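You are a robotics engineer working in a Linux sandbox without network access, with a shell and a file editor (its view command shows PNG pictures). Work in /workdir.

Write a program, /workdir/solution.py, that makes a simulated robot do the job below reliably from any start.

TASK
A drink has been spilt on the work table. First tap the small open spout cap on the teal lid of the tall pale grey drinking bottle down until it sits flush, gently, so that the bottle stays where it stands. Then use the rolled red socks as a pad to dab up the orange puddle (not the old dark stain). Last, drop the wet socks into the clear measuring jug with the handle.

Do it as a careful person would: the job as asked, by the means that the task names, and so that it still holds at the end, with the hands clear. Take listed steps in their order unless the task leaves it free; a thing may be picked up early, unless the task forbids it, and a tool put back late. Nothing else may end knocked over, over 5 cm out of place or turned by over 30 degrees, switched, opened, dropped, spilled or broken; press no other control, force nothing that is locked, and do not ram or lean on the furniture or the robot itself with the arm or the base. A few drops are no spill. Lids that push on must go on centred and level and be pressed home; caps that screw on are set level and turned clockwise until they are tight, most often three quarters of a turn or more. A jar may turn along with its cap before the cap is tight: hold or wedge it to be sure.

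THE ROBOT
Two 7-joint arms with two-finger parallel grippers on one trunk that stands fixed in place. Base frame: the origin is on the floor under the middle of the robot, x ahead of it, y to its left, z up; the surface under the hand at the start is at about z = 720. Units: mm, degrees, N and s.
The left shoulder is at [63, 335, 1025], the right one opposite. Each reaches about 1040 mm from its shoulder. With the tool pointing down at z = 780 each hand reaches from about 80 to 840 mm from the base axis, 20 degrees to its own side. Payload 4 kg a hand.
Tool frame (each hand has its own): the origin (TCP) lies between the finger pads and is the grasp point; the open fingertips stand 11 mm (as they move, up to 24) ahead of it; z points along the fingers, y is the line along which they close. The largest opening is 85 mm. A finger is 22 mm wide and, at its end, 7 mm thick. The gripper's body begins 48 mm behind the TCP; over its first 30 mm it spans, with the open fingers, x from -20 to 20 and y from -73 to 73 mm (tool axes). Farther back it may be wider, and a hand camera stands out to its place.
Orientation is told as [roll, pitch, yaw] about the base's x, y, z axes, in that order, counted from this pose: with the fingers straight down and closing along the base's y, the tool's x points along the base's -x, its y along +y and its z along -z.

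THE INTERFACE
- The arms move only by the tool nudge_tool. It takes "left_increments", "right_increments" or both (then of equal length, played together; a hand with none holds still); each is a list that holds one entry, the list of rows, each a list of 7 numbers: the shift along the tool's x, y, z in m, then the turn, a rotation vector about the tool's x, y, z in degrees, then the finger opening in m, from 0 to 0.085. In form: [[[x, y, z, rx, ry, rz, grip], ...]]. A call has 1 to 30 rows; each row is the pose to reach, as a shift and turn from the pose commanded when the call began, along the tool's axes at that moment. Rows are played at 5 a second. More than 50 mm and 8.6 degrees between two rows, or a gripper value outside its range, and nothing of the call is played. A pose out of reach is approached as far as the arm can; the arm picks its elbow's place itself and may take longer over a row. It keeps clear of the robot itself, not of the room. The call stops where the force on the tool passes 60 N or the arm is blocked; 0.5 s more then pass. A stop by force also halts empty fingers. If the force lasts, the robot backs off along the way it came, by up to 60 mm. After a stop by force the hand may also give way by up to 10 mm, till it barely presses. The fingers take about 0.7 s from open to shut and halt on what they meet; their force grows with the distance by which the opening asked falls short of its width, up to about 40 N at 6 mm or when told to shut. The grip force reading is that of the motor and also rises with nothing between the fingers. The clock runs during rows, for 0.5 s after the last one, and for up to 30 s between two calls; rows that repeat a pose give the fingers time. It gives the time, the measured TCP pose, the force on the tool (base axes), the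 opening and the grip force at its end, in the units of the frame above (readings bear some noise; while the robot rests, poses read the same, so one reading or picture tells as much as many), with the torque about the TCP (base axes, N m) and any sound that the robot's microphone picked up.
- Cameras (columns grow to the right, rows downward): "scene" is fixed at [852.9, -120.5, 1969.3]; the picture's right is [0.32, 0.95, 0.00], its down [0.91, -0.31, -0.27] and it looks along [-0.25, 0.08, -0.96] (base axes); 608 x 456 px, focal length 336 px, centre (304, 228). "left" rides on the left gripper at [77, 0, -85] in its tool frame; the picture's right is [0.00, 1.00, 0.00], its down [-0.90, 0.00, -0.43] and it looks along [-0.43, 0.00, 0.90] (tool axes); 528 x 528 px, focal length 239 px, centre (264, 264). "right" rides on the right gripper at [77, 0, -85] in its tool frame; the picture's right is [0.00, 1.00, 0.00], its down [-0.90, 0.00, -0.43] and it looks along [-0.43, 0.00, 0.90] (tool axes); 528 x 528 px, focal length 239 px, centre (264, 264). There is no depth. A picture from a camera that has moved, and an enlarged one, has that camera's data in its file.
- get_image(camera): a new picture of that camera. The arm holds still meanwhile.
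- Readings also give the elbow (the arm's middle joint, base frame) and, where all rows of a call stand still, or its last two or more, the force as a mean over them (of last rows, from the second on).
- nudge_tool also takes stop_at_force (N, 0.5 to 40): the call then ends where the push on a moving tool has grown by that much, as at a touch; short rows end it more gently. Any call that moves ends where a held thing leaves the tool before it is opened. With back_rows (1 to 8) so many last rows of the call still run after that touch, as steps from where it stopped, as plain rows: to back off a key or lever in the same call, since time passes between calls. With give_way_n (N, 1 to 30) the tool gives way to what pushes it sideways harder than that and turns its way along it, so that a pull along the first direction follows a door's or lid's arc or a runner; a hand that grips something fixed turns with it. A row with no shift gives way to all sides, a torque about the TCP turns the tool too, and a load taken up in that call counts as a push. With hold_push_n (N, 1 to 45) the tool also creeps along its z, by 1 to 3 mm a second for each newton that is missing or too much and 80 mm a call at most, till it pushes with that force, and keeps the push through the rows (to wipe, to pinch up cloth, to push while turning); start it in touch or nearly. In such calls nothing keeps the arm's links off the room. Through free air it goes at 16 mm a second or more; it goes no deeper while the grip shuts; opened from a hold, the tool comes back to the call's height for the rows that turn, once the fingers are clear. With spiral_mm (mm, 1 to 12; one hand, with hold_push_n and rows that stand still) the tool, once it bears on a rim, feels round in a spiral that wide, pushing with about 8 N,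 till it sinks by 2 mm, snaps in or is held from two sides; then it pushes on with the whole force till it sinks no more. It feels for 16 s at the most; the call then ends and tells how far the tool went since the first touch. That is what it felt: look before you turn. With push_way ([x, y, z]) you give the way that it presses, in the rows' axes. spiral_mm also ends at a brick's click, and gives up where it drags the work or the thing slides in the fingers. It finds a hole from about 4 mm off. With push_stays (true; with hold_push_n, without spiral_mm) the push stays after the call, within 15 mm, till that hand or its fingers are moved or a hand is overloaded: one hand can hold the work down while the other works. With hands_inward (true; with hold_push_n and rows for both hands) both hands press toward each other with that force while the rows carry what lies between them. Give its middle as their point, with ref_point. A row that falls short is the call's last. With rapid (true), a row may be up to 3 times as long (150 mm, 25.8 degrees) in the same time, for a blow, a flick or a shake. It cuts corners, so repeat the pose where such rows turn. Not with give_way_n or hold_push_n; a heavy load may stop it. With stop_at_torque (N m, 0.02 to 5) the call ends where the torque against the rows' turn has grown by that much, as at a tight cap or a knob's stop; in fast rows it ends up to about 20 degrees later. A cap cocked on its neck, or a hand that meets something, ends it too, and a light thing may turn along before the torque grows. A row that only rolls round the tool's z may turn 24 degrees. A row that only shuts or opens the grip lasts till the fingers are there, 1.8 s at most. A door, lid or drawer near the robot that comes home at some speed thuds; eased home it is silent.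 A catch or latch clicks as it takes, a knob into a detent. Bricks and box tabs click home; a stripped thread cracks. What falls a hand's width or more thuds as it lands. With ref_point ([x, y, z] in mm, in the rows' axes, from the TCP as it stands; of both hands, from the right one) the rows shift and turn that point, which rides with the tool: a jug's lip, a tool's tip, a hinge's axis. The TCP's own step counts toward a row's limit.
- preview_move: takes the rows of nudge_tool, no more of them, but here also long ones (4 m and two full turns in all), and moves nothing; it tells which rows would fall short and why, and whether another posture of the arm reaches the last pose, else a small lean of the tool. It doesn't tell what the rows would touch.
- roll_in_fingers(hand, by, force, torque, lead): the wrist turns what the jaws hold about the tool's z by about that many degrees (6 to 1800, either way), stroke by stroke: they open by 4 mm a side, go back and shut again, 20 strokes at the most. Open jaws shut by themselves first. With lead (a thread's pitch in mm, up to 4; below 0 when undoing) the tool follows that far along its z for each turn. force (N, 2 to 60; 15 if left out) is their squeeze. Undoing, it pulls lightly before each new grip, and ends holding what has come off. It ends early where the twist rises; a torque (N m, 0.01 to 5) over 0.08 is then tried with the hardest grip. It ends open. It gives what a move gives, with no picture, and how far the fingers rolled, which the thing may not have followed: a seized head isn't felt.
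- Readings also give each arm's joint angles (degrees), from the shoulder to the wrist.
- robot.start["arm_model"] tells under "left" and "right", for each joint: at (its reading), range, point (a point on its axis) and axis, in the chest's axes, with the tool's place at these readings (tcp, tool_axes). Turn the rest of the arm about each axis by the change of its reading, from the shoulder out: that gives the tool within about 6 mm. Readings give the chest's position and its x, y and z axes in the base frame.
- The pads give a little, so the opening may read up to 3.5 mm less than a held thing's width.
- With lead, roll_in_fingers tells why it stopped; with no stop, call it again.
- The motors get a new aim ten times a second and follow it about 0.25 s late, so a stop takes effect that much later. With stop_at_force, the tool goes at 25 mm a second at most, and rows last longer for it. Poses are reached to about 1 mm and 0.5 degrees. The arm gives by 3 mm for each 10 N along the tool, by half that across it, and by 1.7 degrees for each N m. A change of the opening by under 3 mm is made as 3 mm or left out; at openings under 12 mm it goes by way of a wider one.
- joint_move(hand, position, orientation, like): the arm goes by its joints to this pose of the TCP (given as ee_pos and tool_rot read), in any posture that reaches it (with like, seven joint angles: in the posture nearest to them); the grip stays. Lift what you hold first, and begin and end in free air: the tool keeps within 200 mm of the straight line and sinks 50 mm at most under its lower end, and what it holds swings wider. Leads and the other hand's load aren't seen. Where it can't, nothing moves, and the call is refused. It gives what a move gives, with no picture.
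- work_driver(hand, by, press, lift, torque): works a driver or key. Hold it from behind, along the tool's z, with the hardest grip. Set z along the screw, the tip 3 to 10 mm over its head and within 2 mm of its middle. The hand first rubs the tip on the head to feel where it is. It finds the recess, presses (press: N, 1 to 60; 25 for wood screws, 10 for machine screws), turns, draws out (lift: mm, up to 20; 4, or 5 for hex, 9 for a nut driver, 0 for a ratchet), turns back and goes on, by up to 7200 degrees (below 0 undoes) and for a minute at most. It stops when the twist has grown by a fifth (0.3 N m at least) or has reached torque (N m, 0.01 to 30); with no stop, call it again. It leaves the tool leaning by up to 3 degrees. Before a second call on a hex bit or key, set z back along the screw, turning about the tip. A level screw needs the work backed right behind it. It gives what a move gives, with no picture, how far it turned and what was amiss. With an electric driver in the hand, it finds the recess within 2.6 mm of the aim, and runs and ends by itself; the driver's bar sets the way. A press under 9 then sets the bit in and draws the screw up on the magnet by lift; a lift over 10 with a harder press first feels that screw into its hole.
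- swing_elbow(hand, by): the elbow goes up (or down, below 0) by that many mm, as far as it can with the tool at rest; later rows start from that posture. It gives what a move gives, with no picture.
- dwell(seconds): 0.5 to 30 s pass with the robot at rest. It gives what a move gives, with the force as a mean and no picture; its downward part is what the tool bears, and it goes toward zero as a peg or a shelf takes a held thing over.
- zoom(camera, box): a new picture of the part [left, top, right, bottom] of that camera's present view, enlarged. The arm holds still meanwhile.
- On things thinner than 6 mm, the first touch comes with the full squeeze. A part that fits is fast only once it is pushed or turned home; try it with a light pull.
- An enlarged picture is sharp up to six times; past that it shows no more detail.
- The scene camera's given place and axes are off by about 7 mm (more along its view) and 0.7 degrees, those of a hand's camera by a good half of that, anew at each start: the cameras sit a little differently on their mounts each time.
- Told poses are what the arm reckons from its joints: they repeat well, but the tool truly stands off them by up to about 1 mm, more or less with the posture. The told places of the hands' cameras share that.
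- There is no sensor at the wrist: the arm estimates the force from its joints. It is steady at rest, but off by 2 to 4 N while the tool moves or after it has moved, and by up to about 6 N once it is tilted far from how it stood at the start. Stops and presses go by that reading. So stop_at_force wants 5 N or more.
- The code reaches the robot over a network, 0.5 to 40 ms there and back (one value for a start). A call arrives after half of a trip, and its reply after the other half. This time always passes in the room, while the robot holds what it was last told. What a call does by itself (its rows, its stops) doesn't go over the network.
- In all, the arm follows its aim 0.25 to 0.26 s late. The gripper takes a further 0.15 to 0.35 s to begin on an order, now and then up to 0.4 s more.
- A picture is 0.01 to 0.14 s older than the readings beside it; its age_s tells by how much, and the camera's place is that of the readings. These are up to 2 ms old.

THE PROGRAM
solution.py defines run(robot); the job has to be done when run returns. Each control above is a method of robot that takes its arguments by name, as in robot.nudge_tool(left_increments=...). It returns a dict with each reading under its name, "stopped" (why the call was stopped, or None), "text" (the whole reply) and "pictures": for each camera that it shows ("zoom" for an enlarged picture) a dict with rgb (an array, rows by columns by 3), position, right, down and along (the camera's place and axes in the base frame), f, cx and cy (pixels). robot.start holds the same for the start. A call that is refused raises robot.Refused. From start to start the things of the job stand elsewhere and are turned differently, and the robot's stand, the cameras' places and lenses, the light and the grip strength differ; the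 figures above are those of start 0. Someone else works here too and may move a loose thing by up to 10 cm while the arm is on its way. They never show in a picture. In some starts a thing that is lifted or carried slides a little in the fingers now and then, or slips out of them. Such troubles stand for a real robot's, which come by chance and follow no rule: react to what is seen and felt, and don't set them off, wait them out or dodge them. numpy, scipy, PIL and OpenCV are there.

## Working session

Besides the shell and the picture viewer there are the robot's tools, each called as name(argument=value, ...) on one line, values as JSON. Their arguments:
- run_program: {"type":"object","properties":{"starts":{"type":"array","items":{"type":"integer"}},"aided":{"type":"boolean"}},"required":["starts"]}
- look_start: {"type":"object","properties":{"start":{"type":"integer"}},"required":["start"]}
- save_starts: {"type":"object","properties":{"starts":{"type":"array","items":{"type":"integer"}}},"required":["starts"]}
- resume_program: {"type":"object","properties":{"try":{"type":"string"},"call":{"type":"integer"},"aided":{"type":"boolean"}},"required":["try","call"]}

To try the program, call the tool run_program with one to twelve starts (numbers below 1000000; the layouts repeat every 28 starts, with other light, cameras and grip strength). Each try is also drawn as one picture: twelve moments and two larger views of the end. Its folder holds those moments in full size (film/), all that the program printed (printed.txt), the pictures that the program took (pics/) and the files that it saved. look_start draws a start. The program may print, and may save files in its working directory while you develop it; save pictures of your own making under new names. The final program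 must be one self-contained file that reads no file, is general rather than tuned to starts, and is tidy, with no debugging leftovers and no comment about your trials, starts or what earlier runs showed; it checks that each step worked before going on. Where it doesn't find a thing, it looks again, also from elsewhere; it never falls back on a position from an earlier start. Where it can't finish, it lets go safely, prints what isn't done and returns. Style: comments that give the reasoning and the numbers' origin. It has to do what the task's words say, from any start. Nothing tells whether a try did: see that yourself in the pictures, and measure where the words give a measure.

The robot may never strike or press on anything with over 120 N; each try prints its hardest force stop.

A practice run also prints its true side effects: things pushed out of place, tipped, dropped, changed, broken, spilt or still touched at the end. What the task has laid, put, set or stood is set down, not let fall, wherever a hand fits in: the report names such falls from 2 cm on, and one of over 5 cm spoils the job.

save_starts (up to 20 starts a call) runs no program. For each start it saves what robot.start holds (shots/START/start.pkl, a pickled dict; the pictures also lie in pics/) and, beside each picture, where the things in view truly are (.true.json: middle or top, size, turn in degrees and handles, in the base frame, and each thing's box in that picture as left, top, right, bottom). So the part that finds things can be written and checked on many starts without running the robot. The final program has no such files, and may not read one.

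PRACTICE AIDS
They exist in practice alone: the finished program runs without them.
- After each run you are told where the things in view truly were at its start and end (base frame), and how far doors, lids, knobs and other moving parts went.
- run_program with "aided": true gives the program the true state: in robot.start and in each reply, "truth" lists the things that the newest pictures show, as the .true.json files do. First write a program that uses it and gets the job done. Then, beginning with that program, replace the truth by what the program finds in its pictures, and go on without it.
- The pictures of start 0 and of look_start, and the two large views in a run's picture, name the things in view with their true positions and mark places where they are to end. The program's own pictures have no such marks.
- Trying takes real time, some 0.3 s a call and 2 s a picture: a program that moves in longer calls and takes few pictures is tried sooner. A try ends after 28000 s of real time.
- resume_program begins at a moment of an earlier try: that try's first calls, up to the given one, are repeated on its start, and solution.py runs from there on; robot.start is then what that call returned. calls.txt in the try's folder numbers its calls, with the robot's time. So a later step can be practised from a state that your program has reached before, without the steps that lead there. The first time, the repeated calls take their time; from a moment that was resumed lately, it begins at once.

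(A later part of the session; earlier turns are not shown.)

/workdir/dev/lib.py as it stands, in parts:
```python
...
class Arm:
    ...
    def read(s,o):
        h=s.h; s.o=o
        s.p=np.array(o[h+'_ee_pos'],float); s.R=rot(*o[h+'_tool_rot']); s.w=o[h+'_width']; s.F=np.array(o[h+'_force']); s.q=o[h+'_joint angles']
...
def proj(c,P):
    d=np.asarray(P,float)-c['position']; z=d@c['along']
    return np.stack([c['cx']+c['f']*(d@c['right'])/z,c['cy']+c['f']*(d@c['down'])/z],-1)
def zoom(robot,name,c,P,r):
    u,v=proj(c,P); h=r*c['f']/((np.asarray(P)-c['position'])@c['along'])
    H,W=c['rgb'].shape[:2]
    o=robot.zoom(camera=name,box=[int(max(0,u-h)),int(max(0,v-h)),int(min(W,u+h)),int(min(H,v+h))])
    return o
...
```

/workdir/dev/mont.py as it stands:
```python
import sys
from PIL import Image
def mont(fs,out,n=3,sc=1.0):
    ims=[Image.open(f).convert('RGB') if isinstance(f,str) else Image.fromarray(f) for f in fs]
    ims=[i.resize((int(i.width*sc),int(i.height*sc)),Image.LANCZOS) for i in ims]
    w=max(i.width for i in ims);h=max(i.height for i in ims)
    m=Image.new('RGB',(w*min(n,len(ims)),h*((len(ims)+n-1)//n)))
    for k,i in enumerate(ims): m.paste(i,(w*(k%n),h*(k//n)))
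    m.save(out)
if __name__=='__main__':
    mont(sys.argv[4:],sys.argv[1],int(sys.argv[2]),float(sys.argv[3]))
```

```bash
cd /workdir; cut -c1-330 runs/008_start0/printed.txt; python3 dev/mont.py pics/m.png 4 0.85 $(ls runs/008_start0/pics/*zoom.png | tail -4)
```

```text
   left t 23.9 want [560.  59. 950.] at [559.6  60.2 949.9] [0.1, -0.4, 122.1] F [ 0.2 -0.8 -0.2] w 39.2 36.3 q [33.7, 39.6, 10.7, 67.2, -6.9, 74.1, 34.4] None []
   left t 25.9 want [393. 262. 950.] at [393.2 262.5 948.3] [0.0, 0.0, 122.0] F [ 1.8 -1.4  0.7] w 39.2 35.8 q [23.3, 11.2, 14.2, 114.0, -3.3, 55.3, 50.6] None []
   right t 27.8 want [420. -20. 950.] at [420.2 -20.  950.1] [-0.2, 55.1, -90.3] F [-0.8 -1.6 -3.3] w 85.1 0.1 q [-26.5, 39.8, -51.2, 119.0, -53.9, 29.1, 123.8] None []
   left t 31.9 want [393. 262. 858.] at [393.1 262.1 857.9] [0.0, -0.1, 121.9] F [-0.6  0.9 -0.2] w 39.2 35.4 q [20.7, 20.9, 11.9, 122.2, -6.8, 37.6, 54.0] None []
   left t 33.0 want [393.1 262.1 857.9] at [393.1 262.1 857.6] [0.0, -0.9, 121.9] F [0.1 0.4 0.9] w 47.4 10.1 q [21.5, 21.2, 12.3, 121.8, -6.1, 38.1, 53.0] None []
   left t 34.6 want [393.1 262.1 857.6] at [393.1 261.9 857.8] [0.0, -0.1, 121.9] F [0.  0.1 0.1] w 52.5 4.6 q [20.7, 21.0, 11.9, 122.2, -6.8, 37.6, 53.9] None []
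   left t 37.0 want [393.1 261.9 857.8] at [393.5 261.6 858.1] [0.3, -0.6, 121.9] F [ 0.6 -1.3  1.1] w 54.8 0.0 q [20.8, 21.2, 11.9, 121.6, -6.6, 38.4, 53.7] None []
[{'name': 'rolled socks', 'centre': [393.0, 262.0, 754.0], 'size': [85.0, 70.0, 59.0], 'yaw': -52.0, 'tilt': 0, 'foot_top_z': [724.0, 784.0]}, {'name': 'measuring jug', 'centre': [407.0, 257.0, 792.0], 'size': [173.0, 120.0, 145.0], 'yaw': -18.0, 'tilt': 0, 'foot_top_z': [720.0, 865.0], 'handles': [[483.0, 233.0, 800.0]]}]
   left t 38.1 want [393.5 261.6 858.1] at [393.4 261.6 858.1] [-0.4, -0.5, 122.4] F [0.  0.3 0.4] w 59.9 0.1 q [21.5, 20.9, 12.3, 122.2, -6.2, 37.5, 52.5] None []
   left t 39.2 want [393.4 261.6 858.1] at [393.5 261.7 858.1] [0.0, -0.2, 121.9] F [0.2 0.  0.9] w 68.1 0.0 q [20.7, 21.0, 11.8, 122.1, -6.7, 37.7, 53.8] None []
[{'name': 'rolled socks', 'centre': [392.0, 262.0, 754.0], 'size': [85.0, 70.0, 59.0], 'yaw': -52.0, 'tilt': 0, 'foot_top_z': [724.0, 784.0]}, {'name': 'measuring jug', 'centre': [407.0, 257.0, 792.0], 'size': [173.0, 120.0, 145.0], 'yaw': -18.0, 'tilt': 0, 'foot_top_z': [720.0, 865.0], 'handles': [[483.0, 233.0, 800.0]]}]
   left t 40.6 want [393. 262. 980.] at [392.6 262.4 979.9] [0.1, -0.3, 121.9] F [ 0.4 -0.8 -0.4] w 68.1 0.1 q [24.0, 8.8, 14.6, 110.2, -2.3, 61.6, 49.6] None []
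[{'name': 'rolled socks', 'centre': [392.0, 262.0, 754.0], 'size': [85.0, 70.0, 59.0], 'yaw': -52.0, 'tilt': 0, 'foot_top_z': [724.0, 784.0]}, {'name': 'measuring jug', 'centre': [407.0, 257.0, 792.0], 'size': [173.0, 120.0, 145.0], 'yaw': -18.0, 'tilt': 0, 'foot_top_z': [720.0, 865.0], 'handles': [[483.0, 233.0, 800.0]]}]
```

View /workdir/pics/m.png

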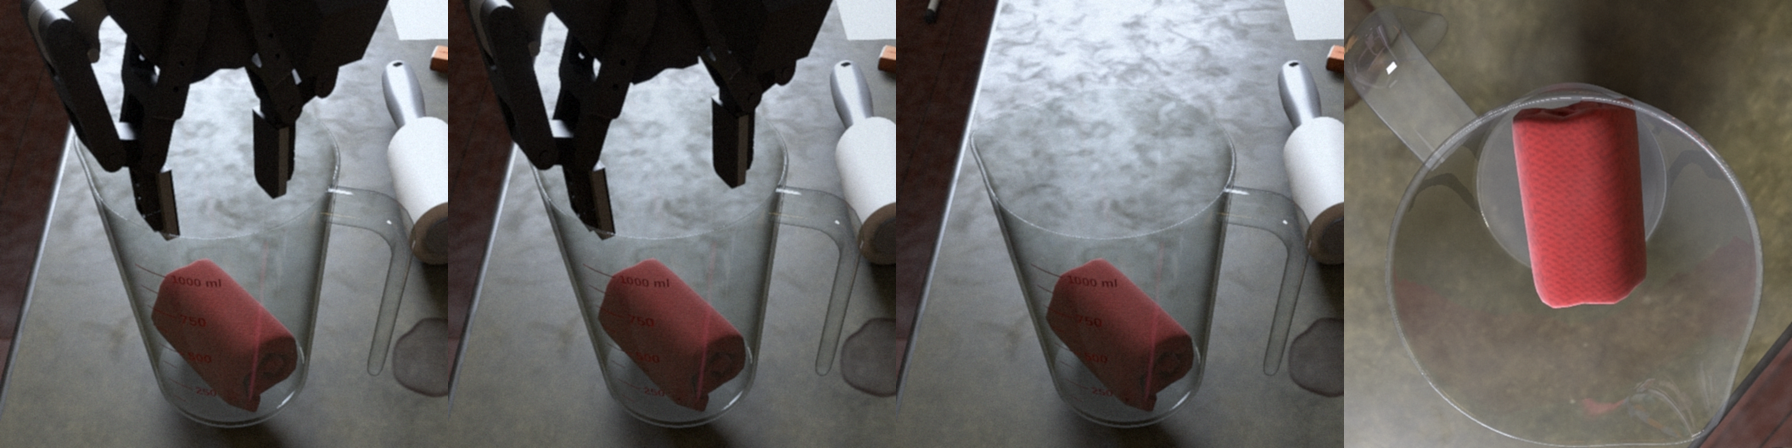

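save_starts(starts=[28,29,30,31,32,33,34,35,36,37,38,39,40,41,42,43,44,45,46,47])

```text
shots/28: start.pkl, pics/000_scene.true.json, pics/000_right.true.json, pics/000_left.true.json
shots/29: start.pkl, pics/000_scene.true.json, pics/000_right.true.json, pics/000_left.true.json
shots/30: start.pkl, pics/000_scene.true.json, pics/000_right.true.json, pics/000_left.true.json
shots/31: start.pkl, pics/000_scene.true.json, pics/000_right.true.json, pics/000_left.true.json
shots/32: start.pkl, pics/000_scene.true.json, pics/000_right.true.json, pics/000_left.true.json
shots/33: start.pkl, pics/000_scene.true.json, pics/000_right.true.json, pics/000_left.true.json
shots/34: start.pkl, pics/000_scene.true.json, pics/000_right.true.json, pics/000_left.true.json
shots/35: start.pkl, pics/000_scene.true.json, pics/000_right.true.json, pics/000_left.true.json
shots/36: start.pkl, pics/000_scene.true.json, pics/000_right.true.json, pics/000_left.true.json
shots/37: start.pkl, pics/000_scene.true.json, pics/000_right.true.json, pics/000_left.true.json
shots/38: start.pkl, pics/000_scene.true.json, pics/000_right.true.json, pics/000_left.true.json
shots/39: start.pkl, pics/000_scene.true.json, pics/000_right.true.json, pics/000_left.true.json
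shots/40: start.pkl, pics/000_scene.true.json, pics/000_right.true.json, pics/000_left.true.json
shots/41: start.pkl, pics/000_scene.true.json, pics/000_right.true.json, pics/000_left.true.json
shots/42: start.pkl, pics/000_scene.true.json, pics/000_right.true.json, pics/000_left.true.json
shots/43: start.pkl, pics/000_scene.true.json, pics/000_right.true.json, pics/000_left.true.json
shots/44: start.pkl, pics/000_scene.true.json, pics/000_right.true.json, pics/000_left.true.json
shots/45: start.pkl, pics/000_scene.true.json, pics/000_right.true.json, pics/000_left.true.json
shots/46: start.pkl, pics/000_scene.true.json, pics/000_right.true.json, pics/000_left.true.json
shots/47: start.pkl, pics/000_scene.true.json, pics/000_right.true.json, pics/000_left.true.json
```

save_starts(starts=[48,49,50,51,52,53,54,55])

```text
shots/48: start.pkl, pics/000_scene.true.json, pics/000_right.true.json, pics/000_left.true.json
shots/49: start.pkl, pics/000_scene.true.json, pics/000_right.true.json, pics/000_left.true.json
shots/50: start.pkl, pics/000_scene.true.json, pics/000_right.true.json, pics/000_left.true.json
shots/51: start.pkl, pics/000_scene.true.json, pics/000_right.true.json, pics/000_left.true.json
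shots/52: start.pkl, pics/000_scene.true.json, pics/000_right.true.json, pics/000_left.true.json
shots/53: start.pkl, pics/000_scene.true.json, pics/000_right.true.json, pics/000_left.true.json
shots/54: start.pkl, pics/000_scene.true.json, pics/000_right.true.json, pics/000_left.true.json
shots/55: start.pkl, pics/000_scene.true.json, pics/000_right.true.json, pics/000_left.true.json
```

```bash
cd /workdir; cat >> dev/lib.py <<'E'
import json
def load(f):
    c={k:(np.array(v) if isinstance(v,list) else v) for k,v in json.load(open(f[:-4]+'.json')).items()}; c['rgb']=np.array(Image.open(f).convert('RGB')); return c
def rect(c,x0,x1,y0,y1,z,res=1.0):
    X,Y=np.meshgrid(np.arange(x0,x1,res),np.arange(y0,y1,res),indexing='ij')
    uv=proj(c,np.stack([X,Y,np.full(X.shape,z)],-1)).astype('f')-.5
    return cv2.remap(c['rgb'],uv[...,0],uv[...,1],cv2.INTER_LINEAR)
def tru(s):
    th={}
    for c in ['left','right','scene']:
        for t in json.load(open(f'/workdir/shots/{s}/pics/000_{c}.true.json'))['things']: th.setdefault(t['name'],t)
    return th
def jugaxis(j):
    return np.array(j['centre'][:2])-14.5*np.array([np.cos(np.radians(j['yaw'])),np.sin(np.radians(j['yaw']))])
E
python3 - <<'E'
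import sys; sys.path.insert(0,'dev')
from lib import *; from mont import mont
ims=[]
for f in ['002','009','013']:
    c=load(f'runs/004_start0/pics/{f}_zoom.png')
    im=rect(c,393-110,393+110,262-110,262+110,865,.4)
    cv2.circle(im,(275,275),int(60/.4),(0,255,0),1); ims.append(im)
for f in ['002','009','013']:
    c=load(f'runs/004_start0/pics/{f}_zoom.png')
    im=rect(c,393-110,393+110,262-110,262+110,724,.4)
    cv2.circle(im,(275,275),int(50/.4),(0,255,0),1); ims.append(im)
mont(ims,'pics/m.png',3)
for s in range(28,56):
    a,b=tru(s),tru(s-28)
    print(s,[a[n]['centre']==b[n]['centre'] for n in ('spout cap','rolled socks','measuring jug')],end=';')
E
```

```text
28 [True, True, True];29 [True, True, False];30 [True, True, True];31 [True, True, True];32 [True, True, True];33 [True, True, True];34 [True, True, True];35 [True, True, True];36 [True, True, True];37 [True, True, True];38 [True, True, True];39 [True, True, True];40 [True, True, True];41 [True, True, True];42 [True, True, True];43 [True, True, True];44 [True, True, True];45 [True, True, True];46 [True, True, True];47 [True, True, True];48 [True, True, True];49 [True, True, True];50 [True, True, True];51 [True, True, True];52 [True, True, True];53 [True, True, True];54 [True, True, True];55 [True, True, True];
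```

View /workdir/pics/m.png

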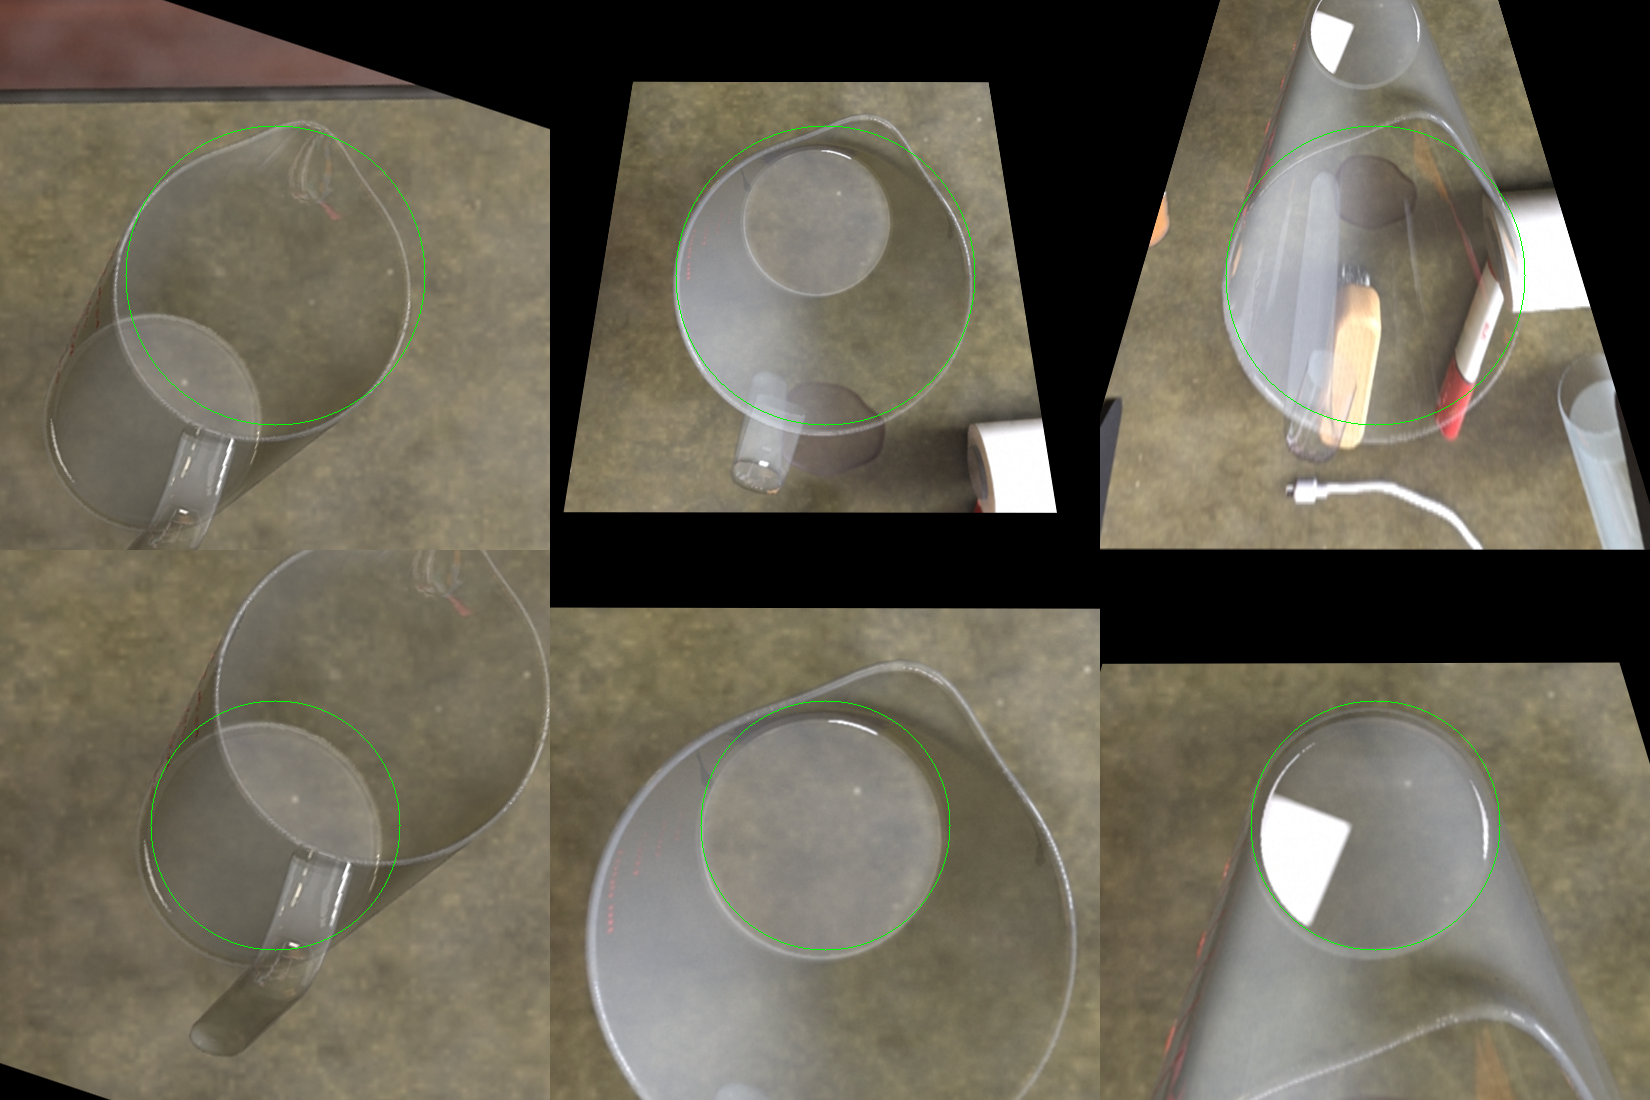

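```bash
cd /workdir; cat > dev/jug1.py <<'E'
import sys,time; sys.path.insert(0,'/workdir/dev')
from lib import *; from mont import mont
print(tru(1)['measuring jug'],tru(29)['measuring jug'])
RES=2.
def field(c,box,z):
    x0,x1,y0,y1=box
    X,Y=np.meshgrid(np.arange(x0,x1,RES),np.arange(y0,y1,RES),indexing='ij')
    uv=proj(c,np.stack([X,Y,np.full(X.shape,z)],-1)).astype('f')-.5
    H,W=c['rgb'].shape[:2]
    ok=(uv[...,0]>2)&(uv[...,1]>2)&(uv[...,0]<W-3)&(uv[...,1]<H-3)
    L=np.log(c['rgb'].astype('f')+12)
    im=cv2.remap(L,uv[...,0],uv[...,1],cv2.INTER_LINEAR,borderMode=cv2.BORDER_REPLICATE)
    ch=np.stack([im.mean(2),2*(im[...,2]-im[...,:2].mean(2))],-1)
    ch=cv2.GaussianBlur(ch,(0,0),.7)
    gx,gy=np.gradient(ch,axis=(0,1))
    a=cv2.GaussianBlur((gx*gx-gy*gy).sum(2),(0,0),1.0); b=cv2.GaussianBlur((2*gx*gy).sum(2),(0,0),1.0); e=cv2.GaussianBlur((gx*gx+gy*gy).sum(2),(0,0),1.0)
    e=e+np.median(e[ok])*1.0
    return a/e*ok,b/e*ok
def ring(f,r):
    n=int(r/RES)+4; x,y=np.mgrid[-n:n+1,-n:n+1]*RES; t=np.arctan2(y,x)
    w=np.exp(-.5*((np.hypot(x,y)-r)/1.2)**2); w/=w.sum()
    return cv2.filter2D(f[0],-1,(w*np.cos(2*t)).astype('f'),borderType=0)+cv2.filter2D(f[1],-1,(w*np.sin(2*t)).astype('f'),borderType=0)
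box=(100,900,-300,900)
for s in range(56):
    d=pickle.load(open(f'/workdir/shots/{s}/start.pkl','rb')); J=jugaxis(tru(s)['measuring jug'])
    tot=0; out=[]
    def rep(m):
        i,j=np.unravel_index(m.argmax(),m.shape); p=np.array([box[0]+i*RES,box[2]+j*RES])
        X,Y=np.meshgrid(np.arange(box[0],box[1],RES),np.arange(box[2],box[3],RES),indexing='ij'); near=np.hypot(X-J[0],Y-J[1])
        return '%.2f/%.2f'%(m[near<25].max(),m[near>40].max())+('!' if m[near<25].max()<m[near>40].max() else ' ')
    for n in ('left','scene','right'):
        c=d['pictures'][n]
        m=(ring(field(c,box,865),59)+cv2.dilate(ring(field(c,box,725),48),np.ones((3,3))))/2
        out.append(rep(m)); tot=tot+cv2.dilate(m,cv2.getStructuringElement(2,(9,9)))
    print(s,*out,rep(tot))
E
python3 dev/jug1.py
```

```text
{'name': 'measuring jug', 'centre': [347.0, 291.0, 792.0], 'size': [173.0, 120.0, 145.0], 'yaw': 173.0, 'tilt': 0, 'foot_top_z': [720.0, 865.0], 'handles': [[267.0, 301.0, 800.0]], 'box': [319, 136, 403, 243]} {'name': 'measuring jug', 'centre': [346.0, 291.0, 792.0], 'size': [173.0, 120.0, 145.0], 'yaw': 173.0, 'tilt': 0, 'foot_top_z': [720.0, 865.0], 'handles': [[267.0, 301.0, 800.0]], 'box': [324, 131, 417, 247]}
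0 0.72/0.32  0.53/0.36  0.33/0.27  1.58/0.75 
1 0.72/0.36  0.76/0.33  0.24/0.29! 1.72/0.83 
2 0.63/0.34  0.66/0.32  0.12/0.34! 1.40/0.84 
3 0.60/0.33  0.65/0.32  0.00/0.25! 1.25/0.73 
4 0.72/0.49  0.53/0.38  0.16/0.28! 1.40/0.72 
5 0.64/0.37  0.62/0.30  0.00/0.23! 1.26/0.61 
6 0.61/0.32  0.55/0.29  0.00/0.31! 1.17/0.83 
7 0.66/0.36  0.78/0.33  0.50/0.31  1.74/0.76 
8 0.64/0.39  0.76/0.38  0.39/0.30  1.78/0.81 
9 0.69/0.31  0.81/0.44  0.00/0.34! 1.40/0.77 
10 0.60/0.33  0.69/0.39  0.13/0.31! 1.23/0.72 
11 0.54/0.41  0.47/0.42  0.00/0.28! 0.79/0.71 
12 0.73/0.40  0.72/0.39  0.43/0.31  1.85/0.71 
13 0.60/0.39  0.63/0.29  0.02/0.27! 1.22/0.68 
14 0.63/0.39  0.66/0.31  0.14/0.32! 1.43/0.69 
15 0.53/0.30  0.61/0.45  0.00/0.24! 1.14/0.76 
16 0.58/0.40  0.69/0.43  0.12/0.32! 1.39/0.71 
17 0.61/0.40  0.69/0.36  0.01/0.27! 1.30/0.70 
18 0.72/0.41  0.70/0.36  0.24/0.27! 1.66/0.78 
19 0.56/0.32  0.60/0.42  0.00/0.31! 1.16/0.79 
20 0.76/0.41  0.57/0.41  0.26/0.30! 1.59/0.75 
21 0.54/0.44  0.50/0.38  0.00/0.25! 1.03/0.62 
22 0.53/0.44  0.68/0.41  0.00/0.25! 1.21/0.72 
23 0.53/0.49  0.69/0.34  0.25/0.31! 1.47/0.76 
24 0.41/0.48! 0.58/0.37  0.00/0.28! 0.99/0.79 
25 0.63/0.40  0.63/0.32  0.16/0.35! 1.42/0.68 
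26 0.57/0.40  0.60/0.43  0.00/0.29! 1.16/0.78 
27 0.67/0.30  0.63/0.39  0.14/0.29! 1.41/0.77 
28 0.65/0.30  0.60/0.40  0.53/0.36  1.79/0.80 
29 0.69/0.44  0.81/0.43  0.41/0.29  1.80/0.74 
30 0.72/0.36  0.67/0.34  0.41/0.30  1.80/0.77 
31 0.61/0.33  0.54/0.38  0.00/0.27! 1.15/0.65 
32 0.65/0.38  0.35/0.36! 0.00/0.25! 1.00/0.64 
33 0.68/0.42  0.57/0.35  0.00/0.30! 1.15/0.73 
34 0.60/0.40  0.53/0.36  0.00/0.31! 1.04/0.75 
35 0.63/0.35  0.67/0.41  0.19/0.30! 1.47/0.75 
36 0.75/0.33  0.64/0.42  0.43/0.30  1.82/0.74 
37 0.56/0.38  0.68/0.37  0.00/0.35! 1.24/0.87 
38 0.58/0.46  0.79/0.36  0.13/0.30! 1.50/0.73 
39 0.57/0.36  0.60/0.41  0.00/0.28! 1.17/0.76 
40 0.69/0.54  0.41/0.32  0.37/0.30  1.33/0.73 
41 0.62/0.34  0.63/0.34  0.21/0.31! 1.47/0.71 
42 0.64/0.37  0.57/0.33  0.33/0.32  1.55/0.66 
43 0.47/0.40  0.58/0.38  0.00/0.32! 0.99/0.76 
44 0.56/0.31  0.49/0.27  0.00/0.25! 1.00/0.62 
45 0.67/0.37  0.59/0.41  0.23/0.30! 1.45/0.73 
46 0.67/0.38  0.80/0.37  0.46/0.32  1.94/0.80 
47 0.58/0.30  0.61/0.38  0.00/0.30! 1.04/0.79 
48 0.76/0.30  0.54/0.39  0.30/0.29  1.50/0.71 
49 0.57/0.32  0.70/0.41  0.00/0.28! 1.26/0.68 
50 0.54/0.32  0.78/0.34  0.00/0.31! 1.32/0.85 
51 0.63/0.43  0.59/0.35  0.17/0.31! 1.38/0.72 
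52 0.59/0.31  0.51/0.39  0.00/0.29! 1.10/0.82 
53 0.66/0.28  0.72/0.52  0.00/0.29! 1.38/0.67 
54 0.57/0.38  0.53/0.36  0.12/0.28! 1.08/0.75 
55 0.63/0.43  0.75/0.34  0.02/0.30! 1.22/0.81 
```

```bash
cd /workdir; cat > dev/col.py <<'E'
import sys,time; sys.path.insert(0,'/workdir/dev')
from lib import *; from mont import mont
ims=[]; st={}
for s in range(56):
    d=pickle.load(open(f'/workdir/shots/{s}/start.pkl','rb')); t=tru(s); C=np.array(t['spout cap']['centre'])
    D=np.array([C[0]-362,C[1]+299,720]); 
    if s<28: ims.append(rect(d['pictures']['left'],D[0]-370,D[0]+130,D[1]-150,D[1]+450,720,2))
    for n,c in d['pictures'].items():
        for nm,P in (('pud',D),('sock',np.array(t['rolled socks']['centre'])),('lid',C+[38,0,-50]),('brush',D+[70,191,30]),('table',D+[20,80,0])):
            u,v=proj(c,P).astype(int)
            if n=='right' or (nm=='lid' and n!='scene'): continue
            if 2<u<c['rgb'].shape[1]-2 and 2<v<c['rgb'].shape[0]-2:
                px=np.median(c['rgb'][v-2:v+3,u-2:u+3].reshape(-1,3),0).astype('uint8')
                st.setdefault((nm,n),[]).append(cv2.cvtColor(px[None,None],cv2.COLOR_RGB2HSV)[0,0].astype(int))
for k,v in sorted(st.items()):
    v=np.array(v); 
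    if k[0]=='sock': v[:,0]=(v[:,0]+90)%180-90
    print(k,len(v),*[np.percentile(v[:,i],[0,5,50,95,100]).round() for i in range(3)])
mont(ims,'pics/m.png',7,.95)
E
python3 dev/col.py
```

```text
('brush', 'left') 56 [14. 15. 16. 18. 20.] [ 82.  91. 106. 118. 125.] [196. 212. 239. 255. 255.]
('brush', 'scene') 56 [14. 14. 15. 18. 27.] [ 35.  81. 105. 120. 123.] [ 87. 166. 234. 254. 255.]
('lid', 'scene') 56 [ 80.  88.  93.  96. 101.] [ 34.  49.  69.  89. 100.] [ 52.  58. 166. 234. 252.]
('pud', 'left') 56 [11. 12. 14. 22. 84.] [  5.  11. 153. 167. 172.] [175. 188. 218. 255. 255.]
('pud', 'scene') 56 [13. 14. 15. 15. 23.] [ 64. 136. 156. 164. 169.] [131. 170. 202. 230. 239.]
('sock', 'left') 56 [-2. -1.  0.  1.  1.] [151. 153. 160. 170. 172.] [141. 147. 177. 214. 225.]
('sock', 'scene') 56 [-66.  -1.   0.   1.   2.] [ 32. 145. 161. 193. 203.] [ 79.  91. 175. 224. 229.]
('table', 'left') 56 [17. 18. 20. 25. 27.] [36. 45. 64. 80. 87.] [ 96.  99. 115. 134. 136.]
('table', 'scene') 56 [17. 19. 22. 26. 29.] [44. 49. 68. 82. 87.] [ 74.  88. 108. 127. 133.]
```

View /workdir/pics/m.png

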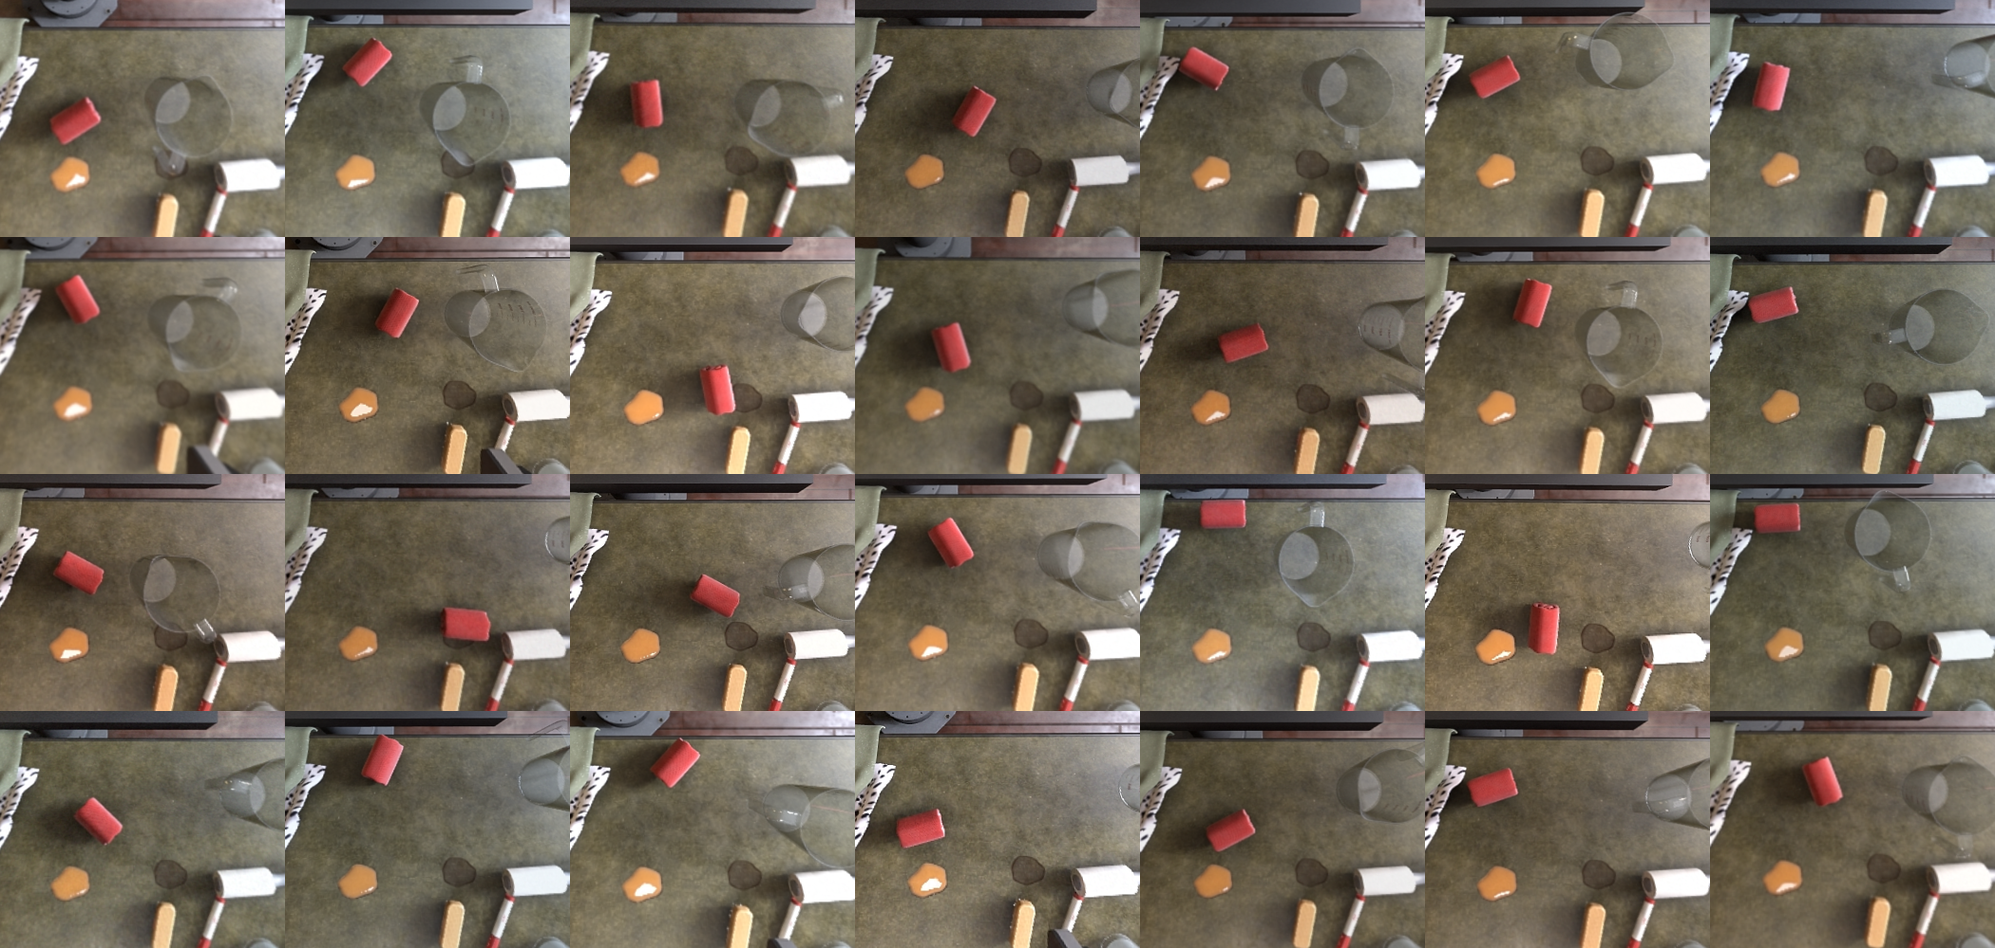

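```bash
cd /workdir; cat > dev/shape.py <<'E'
import sys,glob; sys.path.insert(0,'/workdir/dev')
from lib import *; from mont import mont
from scipy.optimize import least_squares
T=np.linspace(0,2*np.pi,24,endpoint=False)
def ring(a,b,z,e=2.,x=0): 
    c,s=np.cos(T),np.sin(T); k=(abs(c)**e+abs(s)**e)**(-1/e); return np.stack([x+a*c*k,b*s*k,np.full(len(T),z)],1)
def gap(c,parts,pts):
    g=[]
    for P in parts:
        uv=proj(c,P)-.5; h=uv[cv2.convexHull(uv.astype('f'),returnPoints=False)[:,0]]
        e=np.roll(h,-1,0)-h; n=np.stack([e[:,1],-e[:,0]],1); n/=np.linalg.norm(n,axis=1,keepdims=True)+1e-9
        g.append((pts@n.T-(h*n).sum(1)).max(1))
    return np.min(g,0)*((parts[0].mean(0)-c['position'])@c['along'])/c['f']
def teal(c):
    h=cv2.cvtColor(cv2.GaussianBlur(c['rgb'],(0,0),1),cv2.COLOR_RGB2HSV)
    return ((h[...,0]>68)&(h[...,0]<103)&(h[...,1]>35)&(h[...,2]>30)).astype('uint8')
B=np.array([960,-240,720.])
f3=sorted(glob.glob('runs/003_start0/pics/*zoom.png')); f5=sorted(glob.glob('runs/005_start0/pics/*zoom.png'))
data=[(f3[0],80,0),(f3[1],80,1),(f3[2],80,1),(f3[3],80,1),(f3[4],80,2),(f5[0],80,2),(f5[2],51,2),(f5[3],31.2,2),(f5[4],11.5,2),(f5[7],0,2),(f5[8],0,1)]
V=[]
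for f,a,k in data:
    c=load(f); m=teal(c); s=((B+[0,0,250]-c['position'])@c['along'])/c['f']; r=int(7/s)|1
    cs,_=cv2.findContours(m,0,1); 
    m=cv2.morphologyEx(m,cv2.MORPH_OPEN,cv2.getStructuringElement(2,(r,r)))
    cs,_=cv2.findContours(m,0,1); p=max(cs,key=cv2.contourArea)[::6,0].astype(float)
    H,W=m.shape; p=p[(p[:,0]>1)&(p[:,1]>1)&(p[:,0]<W-2)&(p[:,1]<H-2)]
    V.append((c,p,a,k))
def model(q,a):
    lid=np.vstack([ring(q[0],q[0],q[1]),ring(q[2],q[2],230),ring(q[3],q[3],244),ring(q[4],q[4],252),ring(18,18,q[5])])
    cap=np.vstack([ring(q[6],q[7],q[8],q[14],31),ring(q[9],q[10],10,q[14],31),ring(q[11],q[12],q[13],q[14],31)])
    tab=np.array([[x,y,z] for x in (55,q[15]) for y in(-8,8) for z in(q[16],q[16]+5)])
    sp=np.vstack([ring(10,10,250),ring(10,10,268)])
    R=Rot.from_euler('y',-a,degrees=True).as_matrix()
    return [lid+B,cap@R.T+B+[-31,0,259],tab@R.T+B+[-31,0,259],sp+B]
def cam(c,x,k):
    d=dict(c); A=np.array([c['right'],c['down'],c['along']]); d['position']=c['position']+x[k*6:k*6+3]@A
    A=Rot.from_rotvec(x[k*6+3:k*6+6],degrees=True).as_matrix()@A; d['right'],d['down'],d['along']=A; return d
q0=np.array([43,196,42,39,31,256, 28,24,-3, 30,26, 26,22,25, 2.6, 67,3.])
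def res(x):
    q=x[:17]; e=x[17:]
    return np.concatenate([gap(cam(c,e,k),model(q,a),p) for c,p,a,k in V]+[e/np.tile([4,4,4,.4,.4,.4],3)])
r=least_squares(res,np.r_[q0,np.zeros(18)],loss='soft_l1',f_scale=1,diff_step=None,x_scale=1,max_nfev=40)
print(r.x[:17].round(1),r.x[17:].round(1).reshape(3,6),np.median(abs(r.fun)))
ims=[]
for c,p,a,k in V:
    im=c['rgb'].copy()
    for P in model(r.x[:17],a): cv2.polylines(im,[cv2.convexHull((proj(cam(c,r.x[17:],k),P)).astype('i'))],True,(255,0,0))
    for u in p.astype(int): cv2.circle(im,tuple(map(int,u)),1,(255,255,0),-1)
    ims.append(im)
mont(ims,'pics/m.png',4,.7)
# socks
def red(c):
    h=cv2.cvtColor(cv2.GaussianBlur(c['rgb'],(0,0),.7),cv2.COLOR_RGB2HSV)
    return (((h[...,0]>172)|(h[...,0]<7))&(h[...,1]>105)&(h[...,2]>20)).astype('uint8')
V=[]
for n in ('001_zoom','005_zoom','008_left','012_left','016_zoom','000_left','000_right'):
    c=load(f'runs/004_start0/pics/{n}.png'); cs,_=cv2.findContours(red(c),0,1); u=proj(c,[431,74,750.])
    p=max(cs,key=lambda k:cv2.pointPolygonTest(k,tuple(u),True))[:,0].astype(float); V.append((c,p[::max(1,len(p)//80)],{'001':0,'016':1}.get(n[:3],1 if 'right' in n else 2)))
def smodel(q):
    P=np.vstack([ring(q[4],q[5],z,q[7])[:,[2,0,1]] for z in(-q[6]/2,q[6]/2)])
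    return [P@Rot.from_euler('z',q[3],degrees=True).as_matrix().T+q[:3]]
def res(x):
    e=x[8:]; return np.concatenate([gap(cam(c,e,k),smodel(x),p) for c,p,k in V]+[3*e/np.tile([4,4,4,.4,.4,.4],3)])
r=least_squares(res,np.r_[431,74,750,-58,27,28,85,2,np.zeros(18)],loss='soft_l1',max_nfev=40); print(r.x[:8].round(1),r.x[8:].round(1).reshape(3,6),np.median(abs(r.fun)))
E
python3 dev/shape.py
```

```text
[ 40.7 198.   40.1  38.3  32.  257.1  25.7  21.6  -4.9  25.6  26.5  25.4
  21.5  19.7   4.6  65.3   0.8] [[  0.6   9.9  29.4  -0.5   0.7   0.3]
 [ -0.4  -1.9  16.8  -0.4  -1.    0.4]
 [ -2.9 -11.6  13.4   1.   -0.6  -0.6]] 0.7835169860473742
[430.   72.9 747.3 -58.1  26.2  23.9  80.7   2.8] [[ 0.3 -0.5  0.1 -0.3 -0.1 -0.2]
 [-1.3 -2.6  6.6  0.2 -0.1 -0.6]
 [-0.2  1.1  1.2 -0.7 -0.6 -0.3]] 0.7755085427051259
```

View /workdir/pics/m.png

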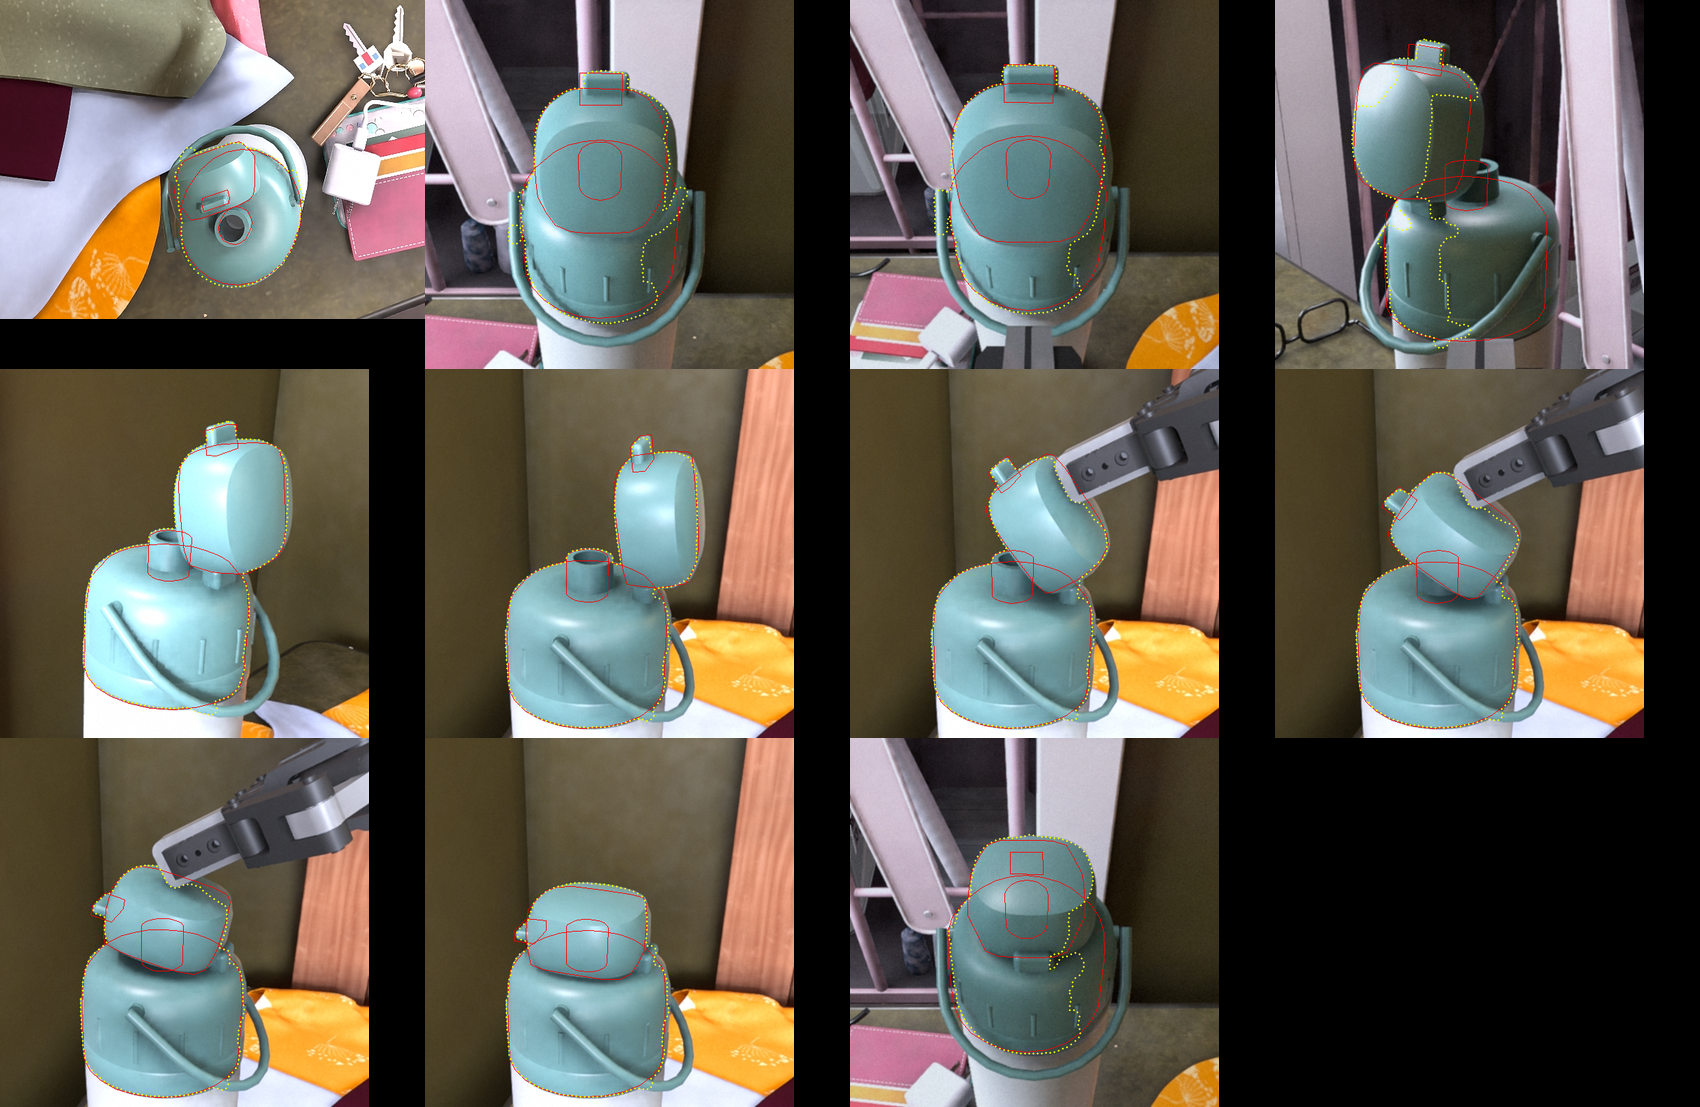

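```bash
cd /workdir; cat > dev/gr.py <<'E'
import sys,glob; sys.path.insert(0,'/workdir/dev')
from lib import *; from mont import mont
f3=sorted(glob.glob('runs/003_start0/pics/*zoom.png')); f5=sorted(glob.glob('runs/005_start0/pics/*zoom.png'))
ims=[]
for f in (f3[0],f3[1],f3[3],f5[8]):
    c=load(f); L=np.log(cv2.GaussianBlur(c['rgb'].astype('f'),(0,0),1.5)+4); g=L[...,1]-L[...,0]
    ims.append(cv2.applyColorMap(np.clip((g+.1)/.4*255,0,255).astype('uint8'),cv2.COLORMAP_JET)[...,::-1].copy())
mont(ims,'pics/m.png',4,.7)
# colour cast on the white bottle / lid in start pictures
o=[]
for s in range(56):
    d=pickle.load(open(f'/workdir/shots/{s}/start.pkl','rb')); C=np.array(tru(s)['spout cap']['centre']); c=d['pictures']['right']
    row=[]
    for P in (C+[-5,0,-170],C+[-5,0,-62]):
        u,v=proj(c,P).astype(int)
        if not(3<u<524 and 3<v<524): row=None;break
        px=np.median(c['rgb'][v-2:v+3,u-2:u+3].reshape(-1,3),0)+4; row+= [np.log(px[1]/px[0]),np.log(px[2]/px[1]),px[1]]
    if row and row[2]>90 and row[5]>70: o.append(row)
print(len(o)); print(np.percentile(o,[0,10,50,90,100],axis=0).round(2))
E
python3 dev/gr.py
```

```text
20
[[-6.000e-02 -2.000e-02  1.440e+02  2.200e-01 -8.000e-02  1.020e+02]
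 [-6.000e-02 -1.000e-02  1.468e+02  2.500e-01 -6.000e-02  1.105e+02]
 [-2.000e-02  2.000e-02  1.695e+02  2.900e-01 -1.000e-02  1.370e+02]
 [ 1.000e-02  5.000e-02  1.953e+02  3.300e-01  3.000e-02  1.582e+02]
 [ 3.000e-02  8.000e-02  2.150e+02  3.500e-01  6.000e-02  1.620e+02]]
```

View /workdir/pics/m.png

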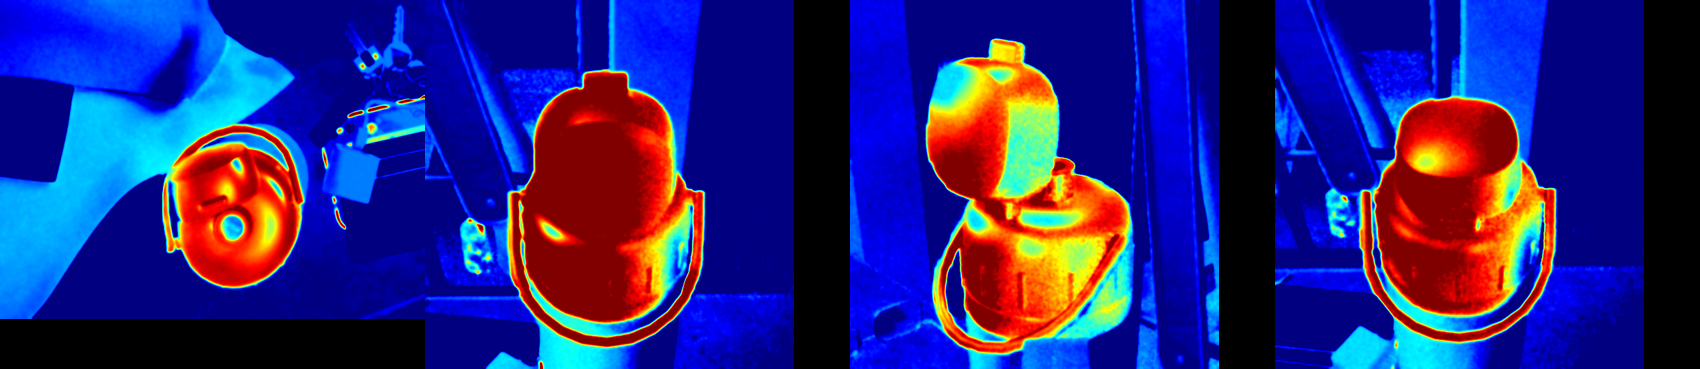

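```bash
cd /workdir; python3 - <<'E'
s=open('dev/shape.py').read()
a=s.index('def teal'); b=s.index('B=np.array')
s=s[:a]+'''def teal(c):
    L=np.log(cv2.GaussianBlur(c['rgb'].astype('f'),(0,0),1.2)+8); gr=L[...,1]-L[...,0]; gb=L[...,1]-L[...,2]
    return ((gr+.4*np.minimum(gb,.15)>.1)&(gb>-.2)).astype('uint8')
'''+s[b:]
s=s.replace("[e/np.tile([4,4,4,.4,.4,.4],3)])\nr=least_squares(res,np.r_[q0,np.zeros(18)],loss='soft_l1',f_scale=1,diff_step=None,x_scale=1,max_nfev=40)","[np.repeat(e/np.tile([4,4,4,.4,.4,.4],3),100)*.3])\nr=least_squares(res,np.r_[q0,np.zeros(18)],loss='cauchy',f_scale=1.5,max_nfev=40)")
s=s[:s.index('# socks')]
open('dev/shape2.py','w').write(s)
E
python3 dev/shape2.py
```

```text
[ 42.5 196.2  42.7  40.7  34.3 259.7  28.1  28.9  -2.7  28.8  28.7  26.8
  26.9  21.1   2.7  66.7   1.4] [[-1.  -1.3  2.5 -0.5  0.2 -0.1]
 [ 0.4 -2.3 12.8 -0.2 -0.4  0.2]
 [ 0.7 -2.2  3.2 -0.1  0.1 -0.3]] 0.22057129257438723
```

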